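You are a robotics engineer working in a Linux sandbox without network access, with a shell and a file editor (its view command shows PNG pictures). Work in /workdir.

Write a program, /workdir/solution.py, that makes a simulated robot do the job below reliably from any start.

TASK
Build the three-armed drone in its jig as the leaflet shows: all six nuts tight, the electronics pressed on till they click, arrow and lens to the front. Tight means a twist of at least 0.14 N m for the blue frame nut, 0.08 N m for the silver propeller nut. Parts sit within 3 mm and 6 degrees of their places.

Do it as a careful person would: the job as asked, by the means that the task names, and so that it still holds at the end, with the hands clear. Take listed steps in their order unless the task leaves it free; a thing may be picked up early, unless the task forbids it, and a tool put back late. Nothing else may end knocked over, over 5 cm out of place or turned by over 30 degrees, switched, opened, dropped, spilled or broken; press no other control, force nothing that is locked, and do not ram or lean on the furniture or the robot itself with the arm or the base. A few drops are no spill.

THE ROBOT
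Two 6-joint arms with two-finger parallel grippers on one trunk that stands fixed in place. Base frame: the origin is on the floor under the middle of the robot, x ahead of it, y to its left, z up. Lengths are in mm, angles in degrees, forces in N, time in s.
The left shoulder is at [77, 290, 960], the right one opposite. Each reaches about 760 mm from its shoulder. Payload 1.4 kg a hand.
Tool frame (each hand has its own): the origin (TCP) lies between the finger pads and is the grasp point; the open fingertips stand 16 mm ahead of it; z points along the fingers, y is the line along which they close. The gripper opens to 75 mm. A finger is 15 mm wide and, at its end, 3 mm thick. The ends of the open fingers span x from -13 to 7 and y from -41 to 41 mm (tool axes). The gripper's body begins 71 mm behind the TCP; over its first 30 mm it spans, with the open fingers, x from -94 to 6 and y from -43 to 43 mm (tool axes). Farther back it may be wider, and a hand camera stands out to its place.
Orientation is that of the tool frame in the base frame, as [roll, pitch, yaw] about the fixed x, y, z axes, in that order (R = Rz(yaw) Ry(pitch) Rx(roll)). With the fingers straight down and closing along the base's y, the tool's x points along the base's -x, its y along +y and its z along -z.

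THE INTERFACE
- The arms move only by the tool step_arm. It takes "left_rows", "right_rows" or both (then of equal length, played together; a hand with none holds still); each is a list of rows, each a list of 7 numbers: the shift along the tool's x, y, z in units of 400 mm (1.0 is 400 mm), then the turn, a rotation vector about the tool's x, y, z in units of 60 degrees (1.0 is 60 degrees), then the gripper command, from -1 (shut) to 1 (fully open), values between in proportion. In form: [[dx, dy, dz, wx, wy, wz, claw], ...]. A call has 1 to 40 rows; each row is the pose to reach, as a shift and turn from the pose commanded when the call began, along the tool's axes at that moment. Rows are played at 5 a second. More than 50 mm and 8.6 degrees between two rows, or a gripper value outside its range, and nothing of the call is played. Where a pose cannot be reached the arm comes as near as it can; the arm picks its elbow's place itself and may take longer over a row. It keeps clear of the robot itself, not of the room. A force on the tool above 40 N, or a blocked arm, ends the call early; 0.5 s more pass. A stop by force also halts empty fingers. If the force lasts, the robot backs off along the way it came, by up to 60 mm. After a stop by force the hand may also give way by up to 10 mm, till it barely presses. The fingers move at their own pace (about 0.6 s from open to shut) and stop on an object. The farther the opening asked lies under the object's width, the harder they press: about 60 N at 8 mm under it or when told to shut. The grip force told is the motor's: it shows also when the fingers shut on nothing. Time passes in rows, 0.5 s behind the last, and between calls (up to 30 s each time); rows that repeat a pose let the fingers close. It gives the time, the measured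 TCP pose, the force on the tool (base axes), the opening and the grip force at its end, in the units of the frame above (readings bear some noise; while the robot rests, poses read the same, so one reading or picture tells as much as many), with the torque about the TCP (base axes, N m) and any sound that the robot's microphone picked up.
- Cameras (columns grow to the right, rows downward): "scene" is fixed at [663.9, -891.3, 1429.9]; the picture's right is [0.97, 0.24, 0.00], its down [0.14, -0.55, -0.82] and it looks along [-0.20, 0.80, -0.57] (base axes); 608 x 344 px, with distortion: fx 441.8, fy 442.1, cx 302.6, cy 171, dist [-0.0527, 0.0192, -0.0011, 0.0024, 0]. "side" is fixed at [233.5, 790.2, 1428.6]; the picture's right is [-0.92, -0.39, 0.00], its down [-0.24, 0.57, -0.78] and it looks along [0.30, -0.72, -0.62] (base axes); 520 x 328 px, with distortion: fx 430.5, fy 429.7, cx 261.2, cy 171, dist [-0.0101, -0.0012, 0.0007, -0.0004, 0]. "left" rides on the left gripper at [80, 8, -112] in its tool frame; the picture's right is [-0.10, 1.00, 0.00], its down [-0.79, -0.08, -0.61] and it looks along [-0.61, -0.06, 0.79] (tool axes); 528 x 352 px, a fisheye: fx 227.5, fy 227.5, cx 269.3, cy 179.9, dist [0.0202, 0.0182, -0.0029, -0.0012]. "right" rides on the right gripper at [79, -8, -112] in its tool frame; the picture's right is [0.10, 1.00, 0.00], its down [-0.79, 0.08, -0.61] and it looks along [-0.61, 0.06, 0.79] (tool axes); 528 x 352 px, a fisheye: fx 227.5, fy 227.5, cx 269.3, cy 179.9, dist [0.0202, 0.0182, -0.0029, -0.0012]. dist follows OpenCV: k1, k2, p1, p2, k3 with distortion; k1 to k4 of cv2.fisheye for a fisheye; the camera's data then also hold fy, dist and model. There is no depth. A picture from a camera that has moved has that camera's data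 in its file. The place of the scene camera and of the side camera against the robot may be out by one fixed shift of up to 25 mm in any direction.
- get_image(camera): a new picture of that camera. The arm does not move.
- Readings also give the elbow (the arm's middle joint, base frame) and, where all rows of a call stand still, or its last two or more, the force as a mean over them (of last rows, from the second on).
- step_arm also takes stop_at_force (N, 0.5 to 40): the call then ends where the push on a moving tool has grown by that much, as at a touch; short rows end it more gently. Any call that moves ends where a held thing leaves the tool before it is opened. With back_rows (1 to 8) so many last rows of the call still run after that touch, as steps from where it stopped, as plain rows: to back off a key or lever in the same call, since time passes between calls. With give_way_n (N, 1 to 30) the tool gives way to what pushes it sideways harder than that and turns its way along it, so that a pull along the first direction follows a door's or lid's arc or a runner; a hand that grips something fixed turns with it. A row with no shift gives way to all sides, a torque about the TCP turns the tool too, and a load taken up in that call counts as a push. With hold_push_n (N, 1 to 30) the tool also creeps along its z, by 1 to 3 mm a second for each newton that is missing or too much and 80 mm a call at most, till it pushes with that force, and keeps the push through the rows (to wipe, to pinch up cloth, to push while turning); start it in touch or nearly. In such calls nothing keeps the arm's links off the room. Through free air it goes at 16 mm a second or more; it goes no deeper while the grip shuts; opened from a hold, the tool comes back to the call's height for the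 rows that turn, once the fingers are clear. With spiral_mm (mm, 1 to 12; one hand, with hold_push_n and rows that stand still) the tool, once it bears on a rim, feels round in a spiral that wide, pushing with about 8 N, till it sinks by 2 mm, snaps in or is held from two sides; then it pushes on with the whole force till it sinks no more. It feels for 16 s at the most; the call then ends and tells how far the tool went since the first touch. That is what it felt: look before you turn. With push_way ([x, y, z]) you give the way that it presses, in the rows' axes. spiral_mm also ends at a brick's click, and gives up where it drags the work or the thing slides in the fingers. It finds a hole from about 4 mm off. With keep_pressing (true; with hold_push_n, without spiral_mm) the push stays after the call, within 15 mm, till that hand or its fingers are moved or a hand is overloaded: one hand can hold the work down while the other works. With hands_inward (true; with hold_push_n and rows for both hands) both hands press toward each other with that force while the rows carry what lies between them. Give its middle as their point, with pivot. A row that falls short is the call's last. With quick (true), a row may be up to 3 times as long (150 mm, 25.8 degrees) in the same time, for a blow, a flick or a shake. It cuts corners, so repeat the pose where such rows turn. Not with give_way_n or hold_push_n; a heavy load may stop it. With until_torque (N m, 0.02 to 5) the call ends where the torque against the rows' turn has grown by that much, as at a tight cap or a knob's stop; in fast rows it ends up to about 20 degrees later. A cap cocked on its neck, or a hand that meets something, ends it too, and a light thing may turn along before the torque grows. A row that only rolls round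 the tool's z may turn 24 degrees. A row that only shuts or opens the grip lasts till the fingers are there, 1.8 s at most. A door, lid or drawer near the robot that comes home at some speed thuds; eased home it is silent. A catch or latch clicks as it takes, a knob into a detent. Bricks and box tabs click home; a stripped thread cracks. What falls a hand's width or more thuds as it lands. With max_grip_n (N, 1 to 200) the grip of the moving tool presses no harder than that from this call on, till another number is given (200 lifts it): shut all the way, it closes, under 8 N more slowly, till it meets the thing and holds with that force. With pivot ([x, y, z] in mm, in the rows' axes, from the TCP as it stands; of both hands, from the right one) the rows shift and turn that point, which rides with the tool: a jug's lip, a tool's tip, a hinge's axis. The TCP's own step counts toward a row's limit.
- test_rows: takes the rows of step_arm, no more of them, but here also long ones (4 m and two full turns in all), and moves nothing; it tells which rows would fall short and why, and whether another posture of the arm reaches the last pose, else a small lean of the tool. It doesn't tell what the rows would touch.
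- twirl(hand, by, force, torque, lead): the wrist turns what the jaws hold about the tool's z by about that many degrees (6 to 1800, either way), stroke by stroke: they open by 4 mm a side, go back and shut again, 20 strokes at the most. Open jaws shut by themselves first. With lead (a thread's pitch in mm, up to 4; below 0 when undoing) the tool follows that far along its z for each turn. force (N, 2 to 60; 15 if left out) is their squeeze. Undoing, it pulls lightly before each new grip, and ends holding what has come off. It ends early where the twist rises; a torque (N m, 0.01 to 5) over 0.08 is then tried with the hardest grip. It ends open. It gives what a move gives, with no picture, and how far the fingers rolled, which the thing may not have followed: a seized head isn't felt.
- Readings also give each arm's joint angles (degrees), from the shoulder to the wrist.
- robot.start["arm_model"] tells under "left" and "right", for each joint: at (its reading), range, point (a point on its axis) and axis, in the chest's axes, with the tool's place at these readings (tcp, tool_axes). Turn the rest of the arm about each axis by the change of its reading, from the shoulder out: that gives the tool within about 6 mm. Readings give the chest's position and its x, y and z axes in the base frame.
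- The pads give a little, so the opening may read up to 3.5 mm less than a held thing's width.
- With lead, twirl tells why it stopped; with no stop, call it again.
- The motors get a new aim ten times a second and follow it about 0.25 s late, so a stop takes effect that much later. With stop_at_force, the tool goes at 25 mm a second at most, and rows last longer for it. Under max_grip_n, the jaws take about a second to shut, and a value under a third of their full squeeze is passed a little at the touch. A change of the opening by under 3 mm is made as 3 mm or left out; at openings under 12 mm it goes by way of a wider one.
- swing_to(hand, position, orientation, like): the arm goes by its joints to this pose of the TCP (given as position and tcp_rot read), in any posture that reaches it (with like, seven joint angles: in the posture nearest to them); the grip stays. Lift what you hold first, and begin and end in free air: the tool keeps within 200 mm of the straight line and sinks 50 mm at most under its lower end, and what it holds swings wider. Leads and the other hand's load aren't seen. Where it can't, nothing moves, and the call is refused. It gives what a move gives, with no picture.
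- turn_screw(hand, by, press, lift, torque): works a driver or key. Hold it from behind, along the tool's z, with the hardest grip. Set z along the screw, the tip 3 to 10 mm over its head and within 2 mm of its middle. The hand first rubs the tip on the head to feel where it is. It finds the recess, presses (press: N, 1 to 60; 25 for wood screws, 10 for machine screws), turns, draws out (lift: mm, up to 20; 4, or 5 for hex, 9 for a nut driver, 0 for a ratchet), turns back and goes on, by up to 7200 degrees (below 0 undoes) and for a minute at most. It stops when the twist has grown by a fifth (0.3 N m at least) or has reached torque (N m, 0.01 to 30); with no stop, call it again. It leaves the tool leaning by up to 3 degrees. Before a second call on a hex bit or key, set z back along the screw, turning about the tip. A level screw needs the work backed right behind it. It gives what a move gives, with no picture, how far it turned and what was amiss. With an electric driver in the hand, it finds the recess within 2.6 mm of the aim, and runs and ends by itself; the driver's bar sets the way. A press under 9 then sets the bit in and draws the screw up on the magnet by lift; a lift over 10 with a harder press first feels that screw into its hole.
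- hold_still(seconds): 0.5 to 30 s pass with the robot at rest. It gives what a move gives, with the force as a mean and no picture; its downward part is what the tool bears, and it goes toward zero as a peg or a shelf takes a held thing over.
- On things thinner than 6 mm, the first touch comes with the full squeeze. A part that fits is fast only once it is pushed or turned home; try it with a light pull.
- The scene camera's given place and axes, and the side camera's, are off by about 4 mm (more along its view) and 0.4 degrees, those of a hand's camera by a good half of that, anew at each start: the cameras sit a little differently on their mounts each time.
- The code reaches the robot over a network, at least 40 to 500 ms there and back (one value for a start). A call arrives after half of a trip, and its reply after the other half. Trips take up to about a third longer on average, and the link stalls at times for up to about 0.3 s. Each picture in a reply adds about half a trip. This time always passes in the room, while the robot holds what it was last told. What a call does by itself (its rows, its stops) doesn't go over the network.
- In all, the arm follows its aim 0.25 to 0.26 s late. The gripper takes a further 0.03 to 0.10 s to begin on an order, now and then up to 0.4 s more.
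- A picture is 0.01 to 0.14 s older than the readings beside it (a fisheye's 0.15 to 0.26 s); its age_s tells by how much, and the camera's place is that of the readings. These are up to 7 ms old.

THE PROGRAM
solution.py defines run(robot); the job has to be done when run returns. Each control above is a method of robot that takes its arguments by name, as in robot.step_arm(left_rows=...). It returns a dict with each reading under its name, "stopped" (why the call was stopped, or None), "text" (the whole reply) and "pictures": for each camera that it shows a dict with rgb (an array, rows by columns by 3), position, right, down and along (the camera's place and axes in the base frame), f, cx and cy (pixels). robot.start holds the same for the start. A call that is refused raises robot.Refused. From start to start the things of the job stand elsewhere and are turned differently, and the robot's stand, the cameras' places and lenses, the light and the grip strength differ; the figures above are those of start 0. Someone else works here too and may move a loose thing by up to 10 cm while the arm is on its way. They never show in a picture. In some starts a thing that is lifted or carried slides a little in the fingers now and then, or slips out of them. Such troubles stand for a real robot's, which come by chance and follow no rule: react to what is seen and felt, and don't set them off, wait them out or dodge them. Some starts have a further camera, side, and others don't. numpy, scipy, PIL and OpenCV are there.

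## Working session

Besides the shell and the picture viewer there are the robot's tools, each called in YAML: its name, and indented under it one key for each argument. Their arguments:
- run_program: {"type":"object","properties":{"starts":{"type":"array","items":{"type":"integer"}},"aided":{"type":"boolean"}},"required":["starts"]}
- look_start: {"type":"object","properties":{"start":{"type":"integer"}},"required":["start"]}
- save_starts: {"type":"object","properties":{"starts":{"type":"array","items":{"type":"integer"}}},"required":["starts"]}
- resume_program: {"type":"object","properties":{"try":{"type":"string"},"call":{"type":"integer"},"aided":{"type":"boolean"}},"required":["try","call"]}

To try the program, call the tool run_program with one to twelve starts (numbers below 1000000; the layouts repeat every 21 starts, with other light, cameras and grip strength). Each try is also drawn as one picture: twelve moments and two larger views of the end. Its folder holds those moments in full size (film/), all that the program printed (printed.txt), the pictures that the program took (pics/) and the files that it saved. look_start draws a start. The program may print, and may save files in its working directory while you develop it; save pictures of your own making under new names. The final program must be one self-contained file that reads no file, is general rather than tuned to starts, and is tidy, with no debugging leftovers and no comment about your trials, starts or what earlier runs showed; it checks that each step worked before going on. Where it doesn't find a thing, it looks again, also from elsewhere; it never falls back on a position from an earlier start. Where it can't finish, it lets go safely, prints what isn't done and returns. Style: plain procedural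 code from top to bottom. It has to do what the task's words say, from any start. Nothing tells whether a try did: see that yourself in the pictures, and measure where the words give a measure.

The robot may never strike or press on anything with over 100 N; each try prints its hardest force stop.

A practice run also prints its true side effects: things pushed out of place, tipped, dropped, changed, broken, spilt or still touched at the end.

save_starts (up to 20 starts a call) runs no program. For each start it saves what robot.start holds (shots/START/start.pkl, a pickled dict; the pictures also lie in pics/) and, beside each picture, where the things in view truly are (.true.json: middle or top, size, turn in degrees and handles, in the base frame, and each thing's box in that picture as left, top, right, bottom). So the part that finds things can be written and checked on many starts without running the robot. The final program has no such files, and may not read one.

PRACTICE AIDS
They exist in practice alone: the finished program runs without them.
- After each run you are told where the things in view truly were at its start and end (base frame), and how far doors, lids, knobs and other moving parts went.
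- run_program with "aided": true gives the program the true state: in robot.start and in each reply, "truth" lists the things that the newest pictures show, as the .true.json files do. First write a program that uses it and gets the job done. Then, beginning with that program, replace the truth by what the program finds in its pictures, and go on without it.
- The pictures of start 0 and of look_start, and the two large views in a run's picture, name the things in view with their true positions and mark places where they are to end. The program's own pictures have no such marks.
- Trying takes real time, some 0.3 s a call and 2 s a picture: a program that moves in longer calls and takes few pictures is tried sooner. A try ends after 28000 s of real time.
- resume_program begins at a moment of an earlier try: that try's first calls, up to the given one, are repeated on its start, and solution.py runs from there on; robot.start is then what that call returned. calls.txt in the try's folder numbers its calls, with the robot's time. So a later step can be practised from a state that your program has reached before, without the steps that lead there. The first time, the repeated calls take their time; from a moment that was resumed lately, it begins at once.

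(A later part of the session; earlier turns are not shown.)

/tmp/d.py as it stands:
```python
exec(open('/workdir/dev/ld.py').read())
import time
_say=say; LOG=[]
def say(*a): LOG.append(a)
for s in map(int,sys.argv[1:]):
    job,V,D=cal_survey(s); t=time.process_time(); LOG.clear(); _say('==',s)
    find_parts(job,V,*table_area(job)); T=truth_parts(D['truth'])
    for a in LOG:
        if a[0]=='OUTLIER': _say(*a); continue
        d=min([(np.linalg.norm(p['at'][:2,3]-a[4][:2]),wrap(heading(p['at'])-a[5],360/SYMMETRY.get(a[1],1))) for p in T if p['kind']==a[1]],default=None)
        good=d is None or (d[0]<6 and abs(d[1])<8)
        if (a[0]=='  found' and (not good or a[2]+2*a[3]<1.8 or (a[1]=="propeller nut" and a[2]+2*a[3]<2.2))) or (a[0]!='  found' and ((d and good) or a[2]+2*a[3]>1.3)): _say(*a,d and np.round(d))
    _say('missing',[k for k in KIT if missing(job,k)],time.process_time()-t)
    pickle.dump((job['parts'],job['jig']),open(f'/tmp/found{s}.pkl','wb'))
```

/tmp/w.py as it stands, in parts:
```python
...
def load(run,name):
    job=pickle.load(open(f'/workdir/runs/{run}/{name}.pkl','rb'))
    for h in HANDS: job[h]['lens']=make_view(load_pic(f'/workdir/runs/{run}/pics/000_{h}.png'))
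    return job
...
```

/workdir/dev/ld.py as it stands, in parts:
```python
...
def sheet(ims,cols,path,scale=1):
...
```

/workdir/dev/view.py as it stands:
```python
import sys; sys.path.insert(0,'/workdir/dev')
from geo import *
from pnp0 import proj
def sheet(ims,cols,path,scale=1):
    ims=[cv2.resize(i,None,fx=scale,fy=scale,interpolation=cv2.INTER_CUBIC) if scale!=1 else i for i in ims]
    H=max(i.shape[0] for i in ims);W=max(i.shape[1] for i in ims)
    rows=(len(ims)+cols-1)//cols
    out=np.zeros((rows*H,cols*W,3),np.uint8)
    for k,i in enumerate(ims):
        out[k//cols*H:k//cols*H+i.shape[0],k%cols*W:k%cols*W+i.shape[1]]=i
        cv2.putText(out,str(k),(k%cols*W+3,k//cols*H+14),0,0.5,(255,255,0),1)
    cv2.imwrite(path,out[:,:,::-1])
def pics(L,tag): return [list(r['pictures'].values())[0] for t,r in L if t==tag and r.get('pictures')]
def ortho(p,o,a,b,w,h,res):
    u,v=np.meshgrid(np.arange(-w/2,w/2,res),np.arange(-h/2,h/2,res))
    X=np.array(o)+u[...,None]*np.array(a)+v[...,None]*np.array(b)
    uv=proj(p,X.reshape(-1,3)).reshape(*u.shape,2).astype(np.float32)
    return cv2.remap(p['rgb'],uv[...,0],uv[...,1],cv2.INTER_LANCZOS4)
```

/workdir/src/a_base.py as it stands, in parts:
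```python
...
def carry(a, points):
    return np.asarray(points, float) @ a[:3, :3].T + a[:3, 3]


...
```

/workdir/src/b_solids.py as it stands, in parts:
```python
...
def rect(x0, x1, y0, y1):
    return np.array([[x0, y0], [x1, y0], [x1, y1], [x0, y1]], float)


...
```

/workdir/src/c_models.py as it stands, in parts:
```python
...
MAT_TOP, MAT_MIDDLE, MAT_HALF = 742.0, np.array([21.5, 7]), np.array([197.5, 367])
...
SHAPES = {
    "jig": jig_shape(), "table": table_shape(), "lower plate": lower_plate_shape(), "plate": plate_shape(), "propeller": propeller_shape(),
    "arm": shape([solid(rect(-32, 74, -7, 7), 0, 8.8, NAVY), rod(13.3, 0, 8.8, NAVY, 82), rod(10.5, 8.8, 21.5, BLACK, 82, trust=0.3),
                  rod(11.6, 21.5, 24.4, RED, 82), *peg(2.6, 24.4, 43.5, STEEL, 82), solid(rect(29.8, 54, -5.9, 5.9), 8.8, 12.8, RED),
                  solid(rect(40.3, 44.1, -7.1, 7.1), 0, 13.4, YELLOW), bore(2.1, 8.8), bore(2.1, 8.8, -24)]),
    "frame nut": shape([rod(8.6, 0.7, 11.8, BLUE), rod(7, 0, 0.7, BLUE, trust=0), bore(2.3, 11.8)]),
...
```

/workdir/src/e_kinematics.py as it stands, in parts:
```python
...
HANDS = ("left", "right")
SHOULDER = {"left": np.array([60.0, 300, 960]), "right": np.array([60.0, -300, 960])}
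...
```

```bash
cd /workdir && ls /tmp/found*.pkl /tmp/p1.py /tmp/dd.sh /tmp/cal*.pkl 2>/dev/null | tr '\n' ' '; echo; cat /tmp/p1.py; cat /tmp/dd.sh; cat dev/layouts.py | head -40; tail -30 runs/033_start0/printed.txt | cut -c1-300; grep -h "TRUTH blue" runs/029_start0/log.txt | cut -c1-120
```

```text
/tmp/cal0.pkl /tmp/cal1.pkl /tmp/cal13.pkl /tmp/cal16.pkl /tmp/cal17.pkl /tmp/cal18.pkl /tmp/cal19.pkl /tmp/cal2.pkl /tmp/cal4.pkl /tmp/cal5.pkl /tmp/cal8.pkl /tmp/cal9.pkl /tmp/dd.sh /tmp/found0.pkl /tmp/found1.pkl /tmp/found13.pkl /tmp/found16.pkl /tmp/found17.pkl /tmp/found18.pkl /tmp/found19.pkl /tmp/found2.pkl /tmp/found4.pkl /tmp/found5.pkl /tmp/found8.pkl /tmp/found9.pkl /tmp/p1.py 
exec(open('/workdir/dev/ld.py').read())
import time
SE={'arm':[(0,-44,30,-90),(0,44,30,90),(64,0,30,0)],'plate':[(0,0,39.5,0)],'frame nut':[(0,-44,48,0),(0,44,48,0),(64,0,48,0)],'battery':[(-42,0,42.5,0)],'controller':[(2,0,42.5,0)],'camera':[(-76,6,42.5,0)],'receiver':[(38,15,42.5,0)],
'antenna':[(-78,-21,47,0)],'GPS':[(38,-19,68,0)],'propeller':[(0,-126,54.4,0),(0,126,54.4,0),(146,0,54.4,90)],'propeller nut':[(0,-126,68,0),(0,126,68,0),(146,0,68,0)]}
for s in map(int,sys.argv[1:]):
    parts,jig=pickle.load(open(f'/tmp/found{s}.pkl','rb')); job=dict(parts=parts,jig=jig,clutter=np.zeros((0,3))); out=[]; t=time.process_time()
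    for kind,L in SE.items():
        for x,y,z,yaw in L:
            P=loose(job,kind)
            if not P: continue
            goals=[jig@pose([x,y,z],[0,0,yaw+d]) for d in (range(0,180,15) if kind=='propeller' else (0,))]
            W=[(best_way(kind,p['at'],goals,obstacles(job,p)),p) for p in P]; w,p=max(W,key=lambda w:w[0][0] if w[0] else -99)
            txt='%s:'%kind+('%.0f p%d'%(w[0],w[1]['name'][2]) if w else '--')
            if not w or w[0]<-8:
                f,sec=best_stage(job,p,goals); txt+=' [stage %s]'%('%.0f k%d p%d -> %.0f'%(f[0],f[1]['name'][0],f[1]['name'][2],sec) if f else 'NONE r=%d'%min(np.linalg.norm((p['at'][:3,3]-SHOULDER[h])[:2]) for h in HANDS))
            p.update(state='fitted',at=w[4] if w else goals[0]); out.append(txt)
    print(s,round(time.process_time()-t),'; '.join(out),flush=True)
(OMP_NUM_THREADS=1 python3 /tmp/d.py 0 1 2 4 5 8 > /tmp/o1 2>&1 & OMP_NUM_THREADS=1 python3 /tmp/d.py 9 13 16 17 18 19 > /tmp/o2 2>&1; wait); cat /tmp/o1 /tmp/o2
import sys; sys.path.insert(0,'dev')
from view import *
from scipy.optimize import least_squares
def fixed(s,c):
    st=pickle.load(open(f'shots/{s}/start.pkl','rb'))
    p=dict(st['pictures'][c]); T=json.load(open(f'shots/{s}/pics/000_{c}.true.json'))['things']
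    T=[t for t in T if 'box' in t and max(t['size'])<60]
    X=np.array([t['centre'] for t in T]); uv=np.array([[(t['box'][0]+t['box'][2])/2,(t['box'][1]+t['box'][3])/2] for t in T])
    R0=np.array([p['right'],p['down'],p['along']])
    f=lambda x:np.r_[(proj(p,X,R0@Rot.from_rotvec(x[:3],degrees=True).as_matrix().T,p['position']+x[3:])-uv).ravel(),x[3:]/30]
    x=least_squares(f,np.zeros(6),loss='soft_l1').x
    p['right'],p['down'],p['along']=R0@Rot.from_rotvec(x[:3],degrees=True).as_matrix().T; p['position']=p['position']+x[3:]
    return p
if __name__=='__main__':
  ims=[]
  for s in range(20):
    ps=[fixed(s,c) for c in ('scene','side')]
    p=min(ps,key=lambda p:p['along'][2]+0.0004*np.linalg.norm(p['position']-[500,0,750]))
    im=ortho(p,[500,0,750],[0,-1,0],[-1,0,0],1200,800,1.25).copy()
    for sg in (1,-1):
        for r,col in ((530,(0,255,0)),(620,(255,255,0)),(690,(255,0,0))):
            cv2.circle(im,(int((600-300*sg)/1.25),int((900-60)/1.25)),int(r/1.25),col,1)
    cv2.putText(im,str(s),(30,40),0,1.2,(255,255,255),2)
    ims.append(im)
  for k in range(5): sheet(ims[k*4:k*4+4],2,f'/tmp/l{k}.png')
  for s in range(20):
    T=json.load(open(f'shots/{s}/pics/000_scene.true.json'))['things']
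    d=[(round(min(np.hypot(t['centre'][0]-60,t['centre'][1]-300*g) for g in (1,-1))),t['name'].split()[0]) for t in T]
    print(s,[x for x in sorted(d)[::-1] if x[0]>600])
   TRUTH blue frame nut [-112.9   148.54    5.  ] [18.0, 18.0, 12.0] -94.13 {'tilt': 0, 'foot_top_z': [742.0, 754.0]}
   TRUTH blue frame nut [-1.13 44.29 54.  ] [18.0, 18.0, 12.0] -97.13 {'tilt': 0, 'foot_top_z': [791.0, 803.0]}
   TRUTH blue frame nut [-1.13 43.29 49.  ] [18.0, 18.0, 12.0] -152.13 {'tilt': 0, 'foot_top_z': [786.0, 798.0]}
   TRUTH blue frame nut [-50.94 130.4    5.  ] [18.0, 18.0, 12.0] -6.13 {'tilt': 0, 'foot_top_z': [742.0, 754.0]}
   TRUTH blue frame nut [ -1.33 -44.71  54.  ] [18.0, 18.0, 12.0] -37.13 {'tilt': 0, 'foot_top_z': [791.0, 803.0]}
   TRUTH blue frame nut [ -1.32 -43.71  49.  ] [18.0, 18.0, 12.0] -119.13 {'tilt': 0, 'foot_top_z': [786.0, 798.0]}
   TRUTH blue frame nut [-138.02   93.59    5.  ] [18.0, 18.0, 12.0] -95.13 {'tilt': 0, 'foot_top_z': [742.0, 754.0]}
   TRUTH blue frame nut [62.77 -0.85 54.  ] [18.0, 18.0, 12.0] -157.13 {'tilt': 0, 'foot_top_z': [791.0, 803.0]}
   TRUTH blue frame nut [62.77 -0.85 49.  ] [18.0, 18.0, 12.0] 148.87 {'tilt': 0, 'foot_top_z': [786.0, 798.0]}
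```

```bash
cd /workdir && cat > /tmp/a2.py <<'E'
exec(open('/workdir/dev/ld.py').read())
ims=[]
for s in (4,5,9,13,17,18,19,8):
    parts,jig=pickle.load(open(f'/tmp/found{s}.pkl','rb'))
    im=np.full((480,800,3),128,np.uint8)
    P=lambda p:np.int32(np.c_[400-p[:,1]*0.8,660-p[:,0]*0.8])
    cv2.polylines(im,[P(carry(jig,np.c_[rect(*np.c_[MAT_MIDDLE-MAT_HALF,MAT_MIDDLE+MAT_HALF].ravel()),np.zeros(4)]))],True,(90,90,90),1)
    for form,at in [(SHAPES['jig'],jig)]+[(SHAPES[p['kind']],p['at']) for p in parts]:
        for so in form['solids']: cv2.fillConvexPoly(im,cv2.convexHull(P(carry(at,so['v']))),so['colour'].tolist() if form is not SHAPES['propeller nut'] else (255,255,255))
    for h in HANDS:
        for r,c in((620,(0,255,0)),(690,(255,255,0)),(750,(255,0,0))): cv2.circle(im,tuple(P(SHOULDER[h][None])[0].tolist()),int(r*0.8),c,1)
    cv2.putText(im,'layout %d'%s,(30,460),0,1,(255,255,255),2); ims.append(im)
sheet(ims,2,'/tmp/far.png')
for s in range(20):
    T=json.load(open(f'/workdir/shots/{s}/pics/000_scene.true.json'))['things']
    d=[(round(min(np.hypot(t['centre'][0]-60,t['centre'][1]-300*g) for g in (1,-1))),t['name'].split()[0]) for t in T]
    print(s,[x for x in sorted(d)[::-1] if x[0]>630])
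E
python /tmp/a2.py
```

```text
0 [(651, 'upper'), (650, 'silver')]
1 [(676, 'silver')]
2 [(660, 'orange')]
3 [(696, 'flight')]
4 [(683, 'orange')]
5 [(696, 'orange'), (651, 'silver'), (643, 'flight')]
6 [(689, 'orange'), (676, 'orange')]
7 [(643, 'silver')]
8 [(688, 'orange')]
9 [(689, 'orange'), (657, 'flight')]
10 [(672, 'orange'), (642, 'nose')]
11 [(690, 'flight')]
12 [(657, 'silver')]
13 [(689, 'flight'), (641, 'orange')]
14 [(687, 'nose'), (654, 'orange'), (641, 'silver')]
15 [(682, 'silver'), (663, 'orange')]
16 [(688, 'silver'), (676, 'flight')]
17 [(745, 'orange'), (698, 'orange'), (652, 'silver')]
18 [(744, 'orange'), (677, 'orange')]
19 [(680, 'silver'), (655, 'silver')]
```

View /tmp/far.png

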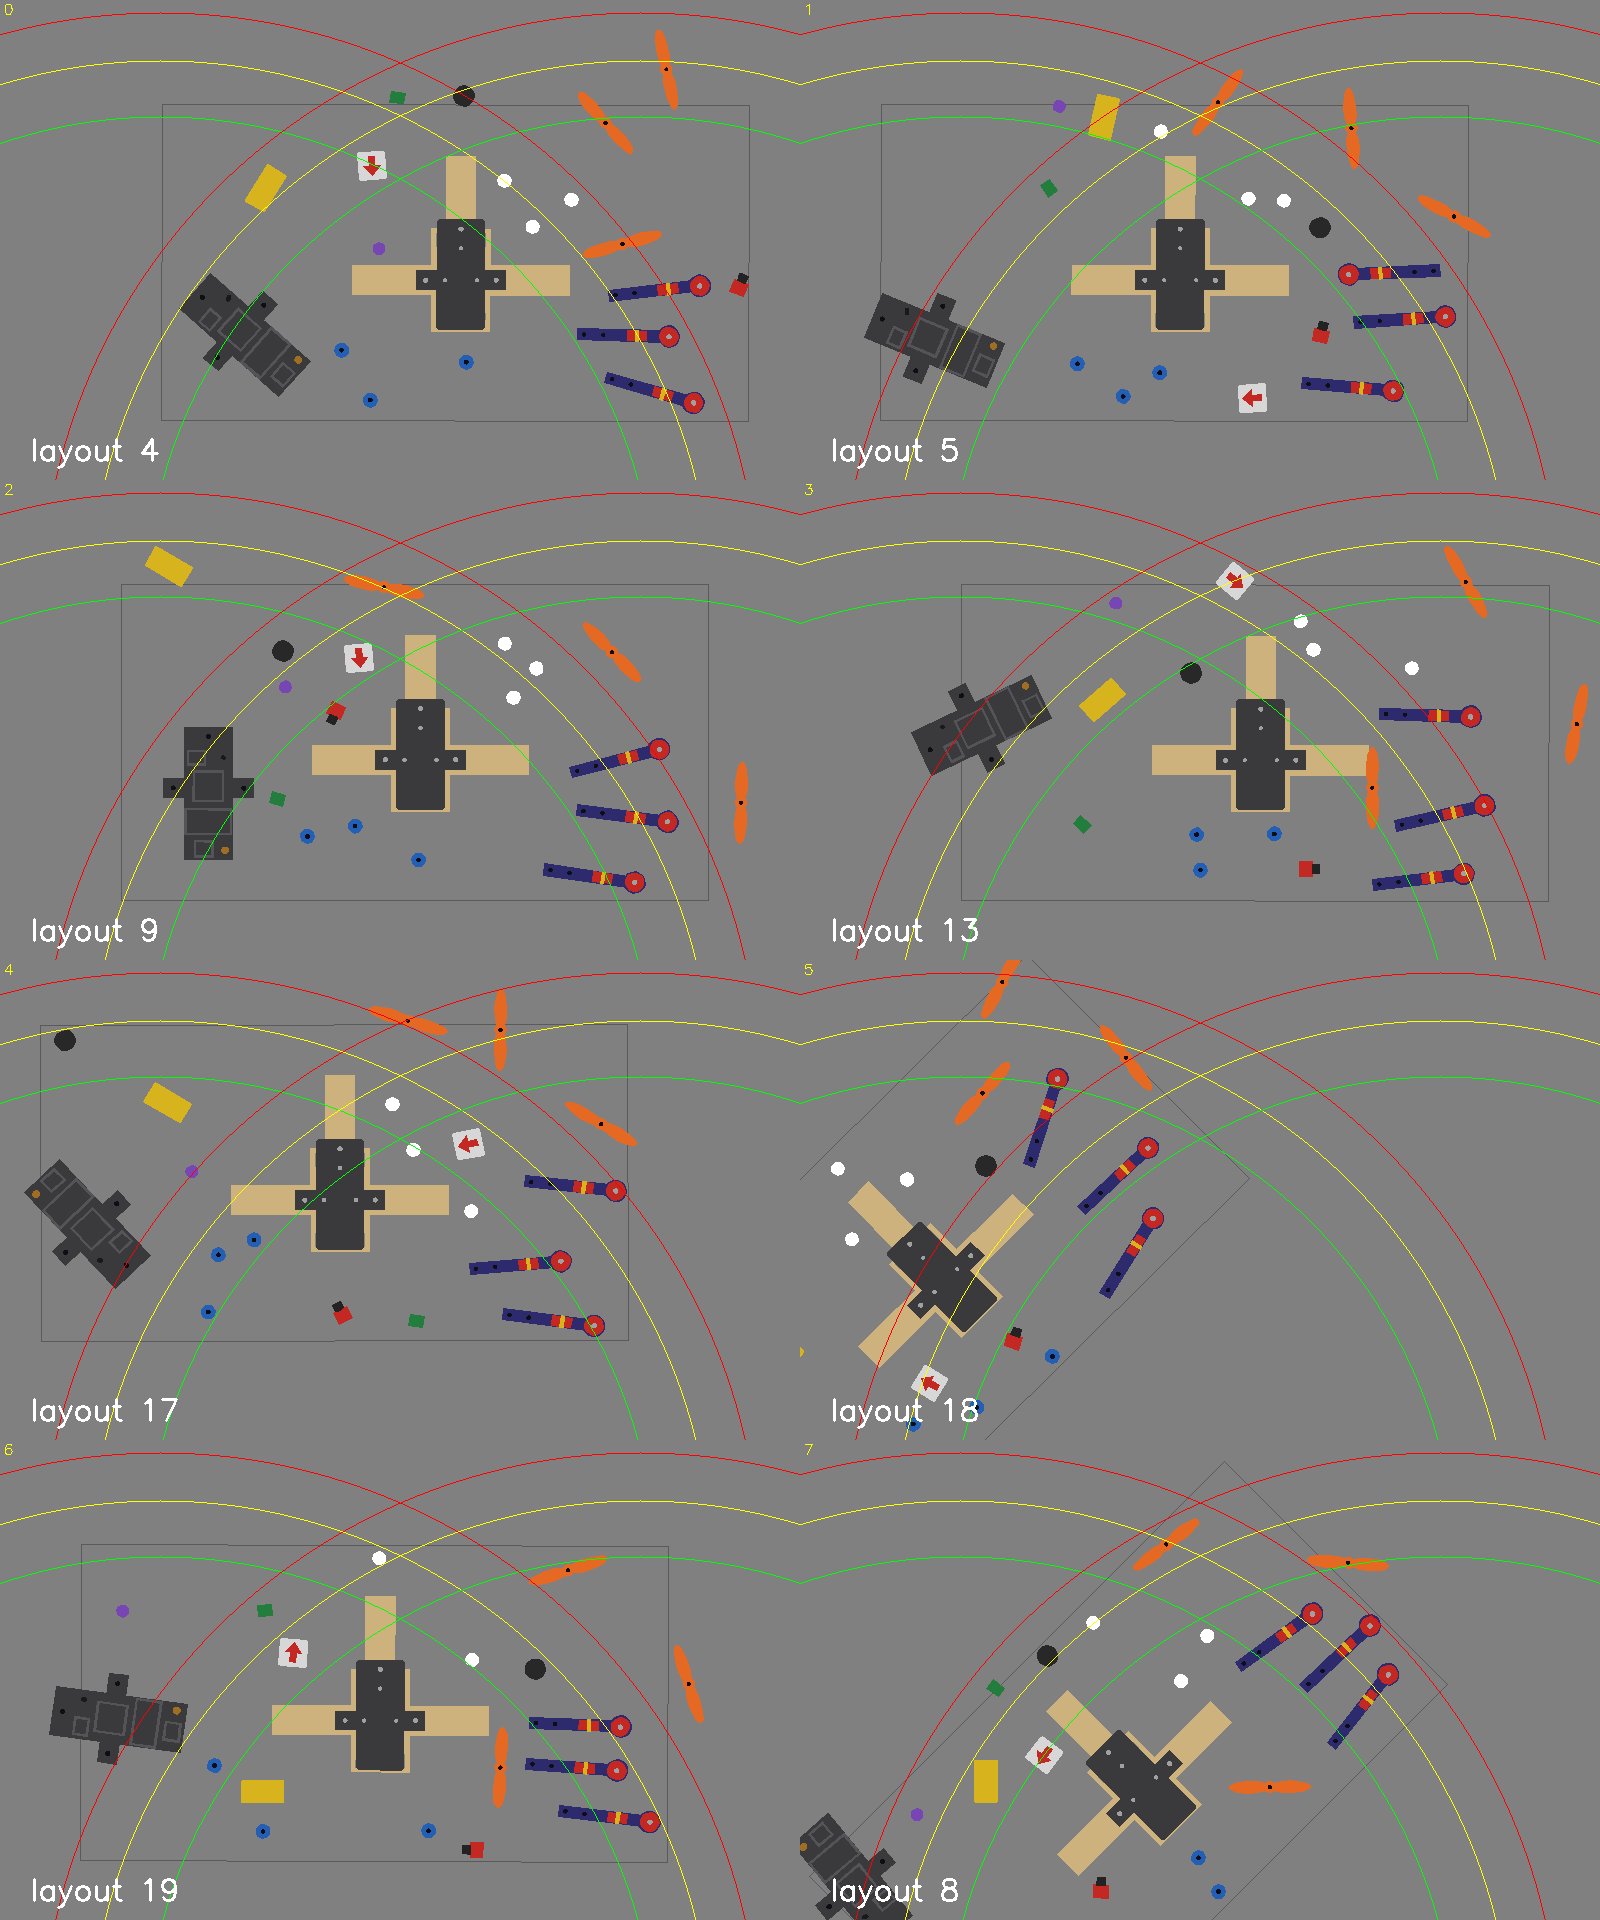

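```bash
cd /workdir && cp -r src bak/src_033 && cat dev/sub.py && python - <<'E'
import json
for s in (17,18,3,11,13,4,14):
    T=json.load(open(f'/workdir/shots/{s}/pics/000_scene.true.json'))['things']
    for t in T:
        r=min(((t['centre'][0]-60)**2+(t['centre'][1]-300*g)**2)**.5 for g in (1,-1))
        if r>670: print(s,round(r),{k:v for k,v in t.items() if k!='box'})
E
```

```text
def sub(p,old,new,cnt=1):
    p='/workdir/src/'+p; s=open(p).read(); assert old in s,(p,old); open(p,'w').write(s.replace(old,new) if cnt==0 else s.replace(old,new,cnt))
def cut(p,a,b,new):
    p='/workdir/src/'+p; s=open(p).read(); i=s.index(a); j=s.index(b,i) if b else len(s); open(p,'w').write(s[:i]+new+s[j:])
17 698 {'name': 'orange propeller', 'centre': [736.0, -125.0, 746.0], 'size': [101.0, 14.0, 8.0], 'yaw': 179.0, 'tilt': 0, 'foot_top_z': [742.0, 750.0]}
17 745 {'name': 'orange propeller', 'centre': [747.0, -12.0, 746.0], 'size': [101.0, 14.0, 8.0], 'yaw': 68.0, 'tilt': 12, 'foot_top_z': [737.0, 755.0]}
18 744 {'name': 'orange propeller', 'centre': [802.0, 248.0, 746.0], 'size': [101.0, 14.0, 8.0], 'yaw': 152.0, 'tilt': 0, 'foot_top_z': [742.0, 750.0]}
18 677 {'name': 'orange propeller', 'centre': [705.0, 93.0, 746.0], 'size': [101.0, 14.0, 8.0], 'yaw': -143.0, 'tilt': 0, 'foot_top_z': [742.0, 750.0]}
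3 696 {'name': 'flight controller', 'centre': [688.0, 1.0, 749.0], 'size': [34.0, 34.0, 14.0], 'yaw': -163.0, 'tilt': 0, 'foot_top_z': [742.0, 756.0]}
11 690 {'name': 'flight battery', 'centre': [687.0, -12.0, 751.0], 'size': [54.0, 28.0, 18.0], 'yaw': -14.0, 'tilt': 0, 'foot_top_z': [742.0, 760.0]}
13 689 {'name': 'flight controller', 'centre': [699.0, -41.0, 749.0], 'size': [34.0, 34.0, 14.0], 'yaw': -40.0, 'tilt': 4, 'foot_top_z': [740.0, 757.0]}
4 683 {'name': 'orange propeller', 'centre': [742.0, -330.0, 744.0], 'size': [101.0, 14.0, 8.0], 'yaw': 12.0, 'tilt': 0, 'foot_top_z': [740.0, 748.0]}
14 687 {'name': 'nose camera', 'centre': [705.0, -63.0, 750.0], 'size': [19.0, 26.0, 21.0], 'yaw': -37.0, 'tilt': 0, 'foot_top_z': [740.0, 761.0]}
```

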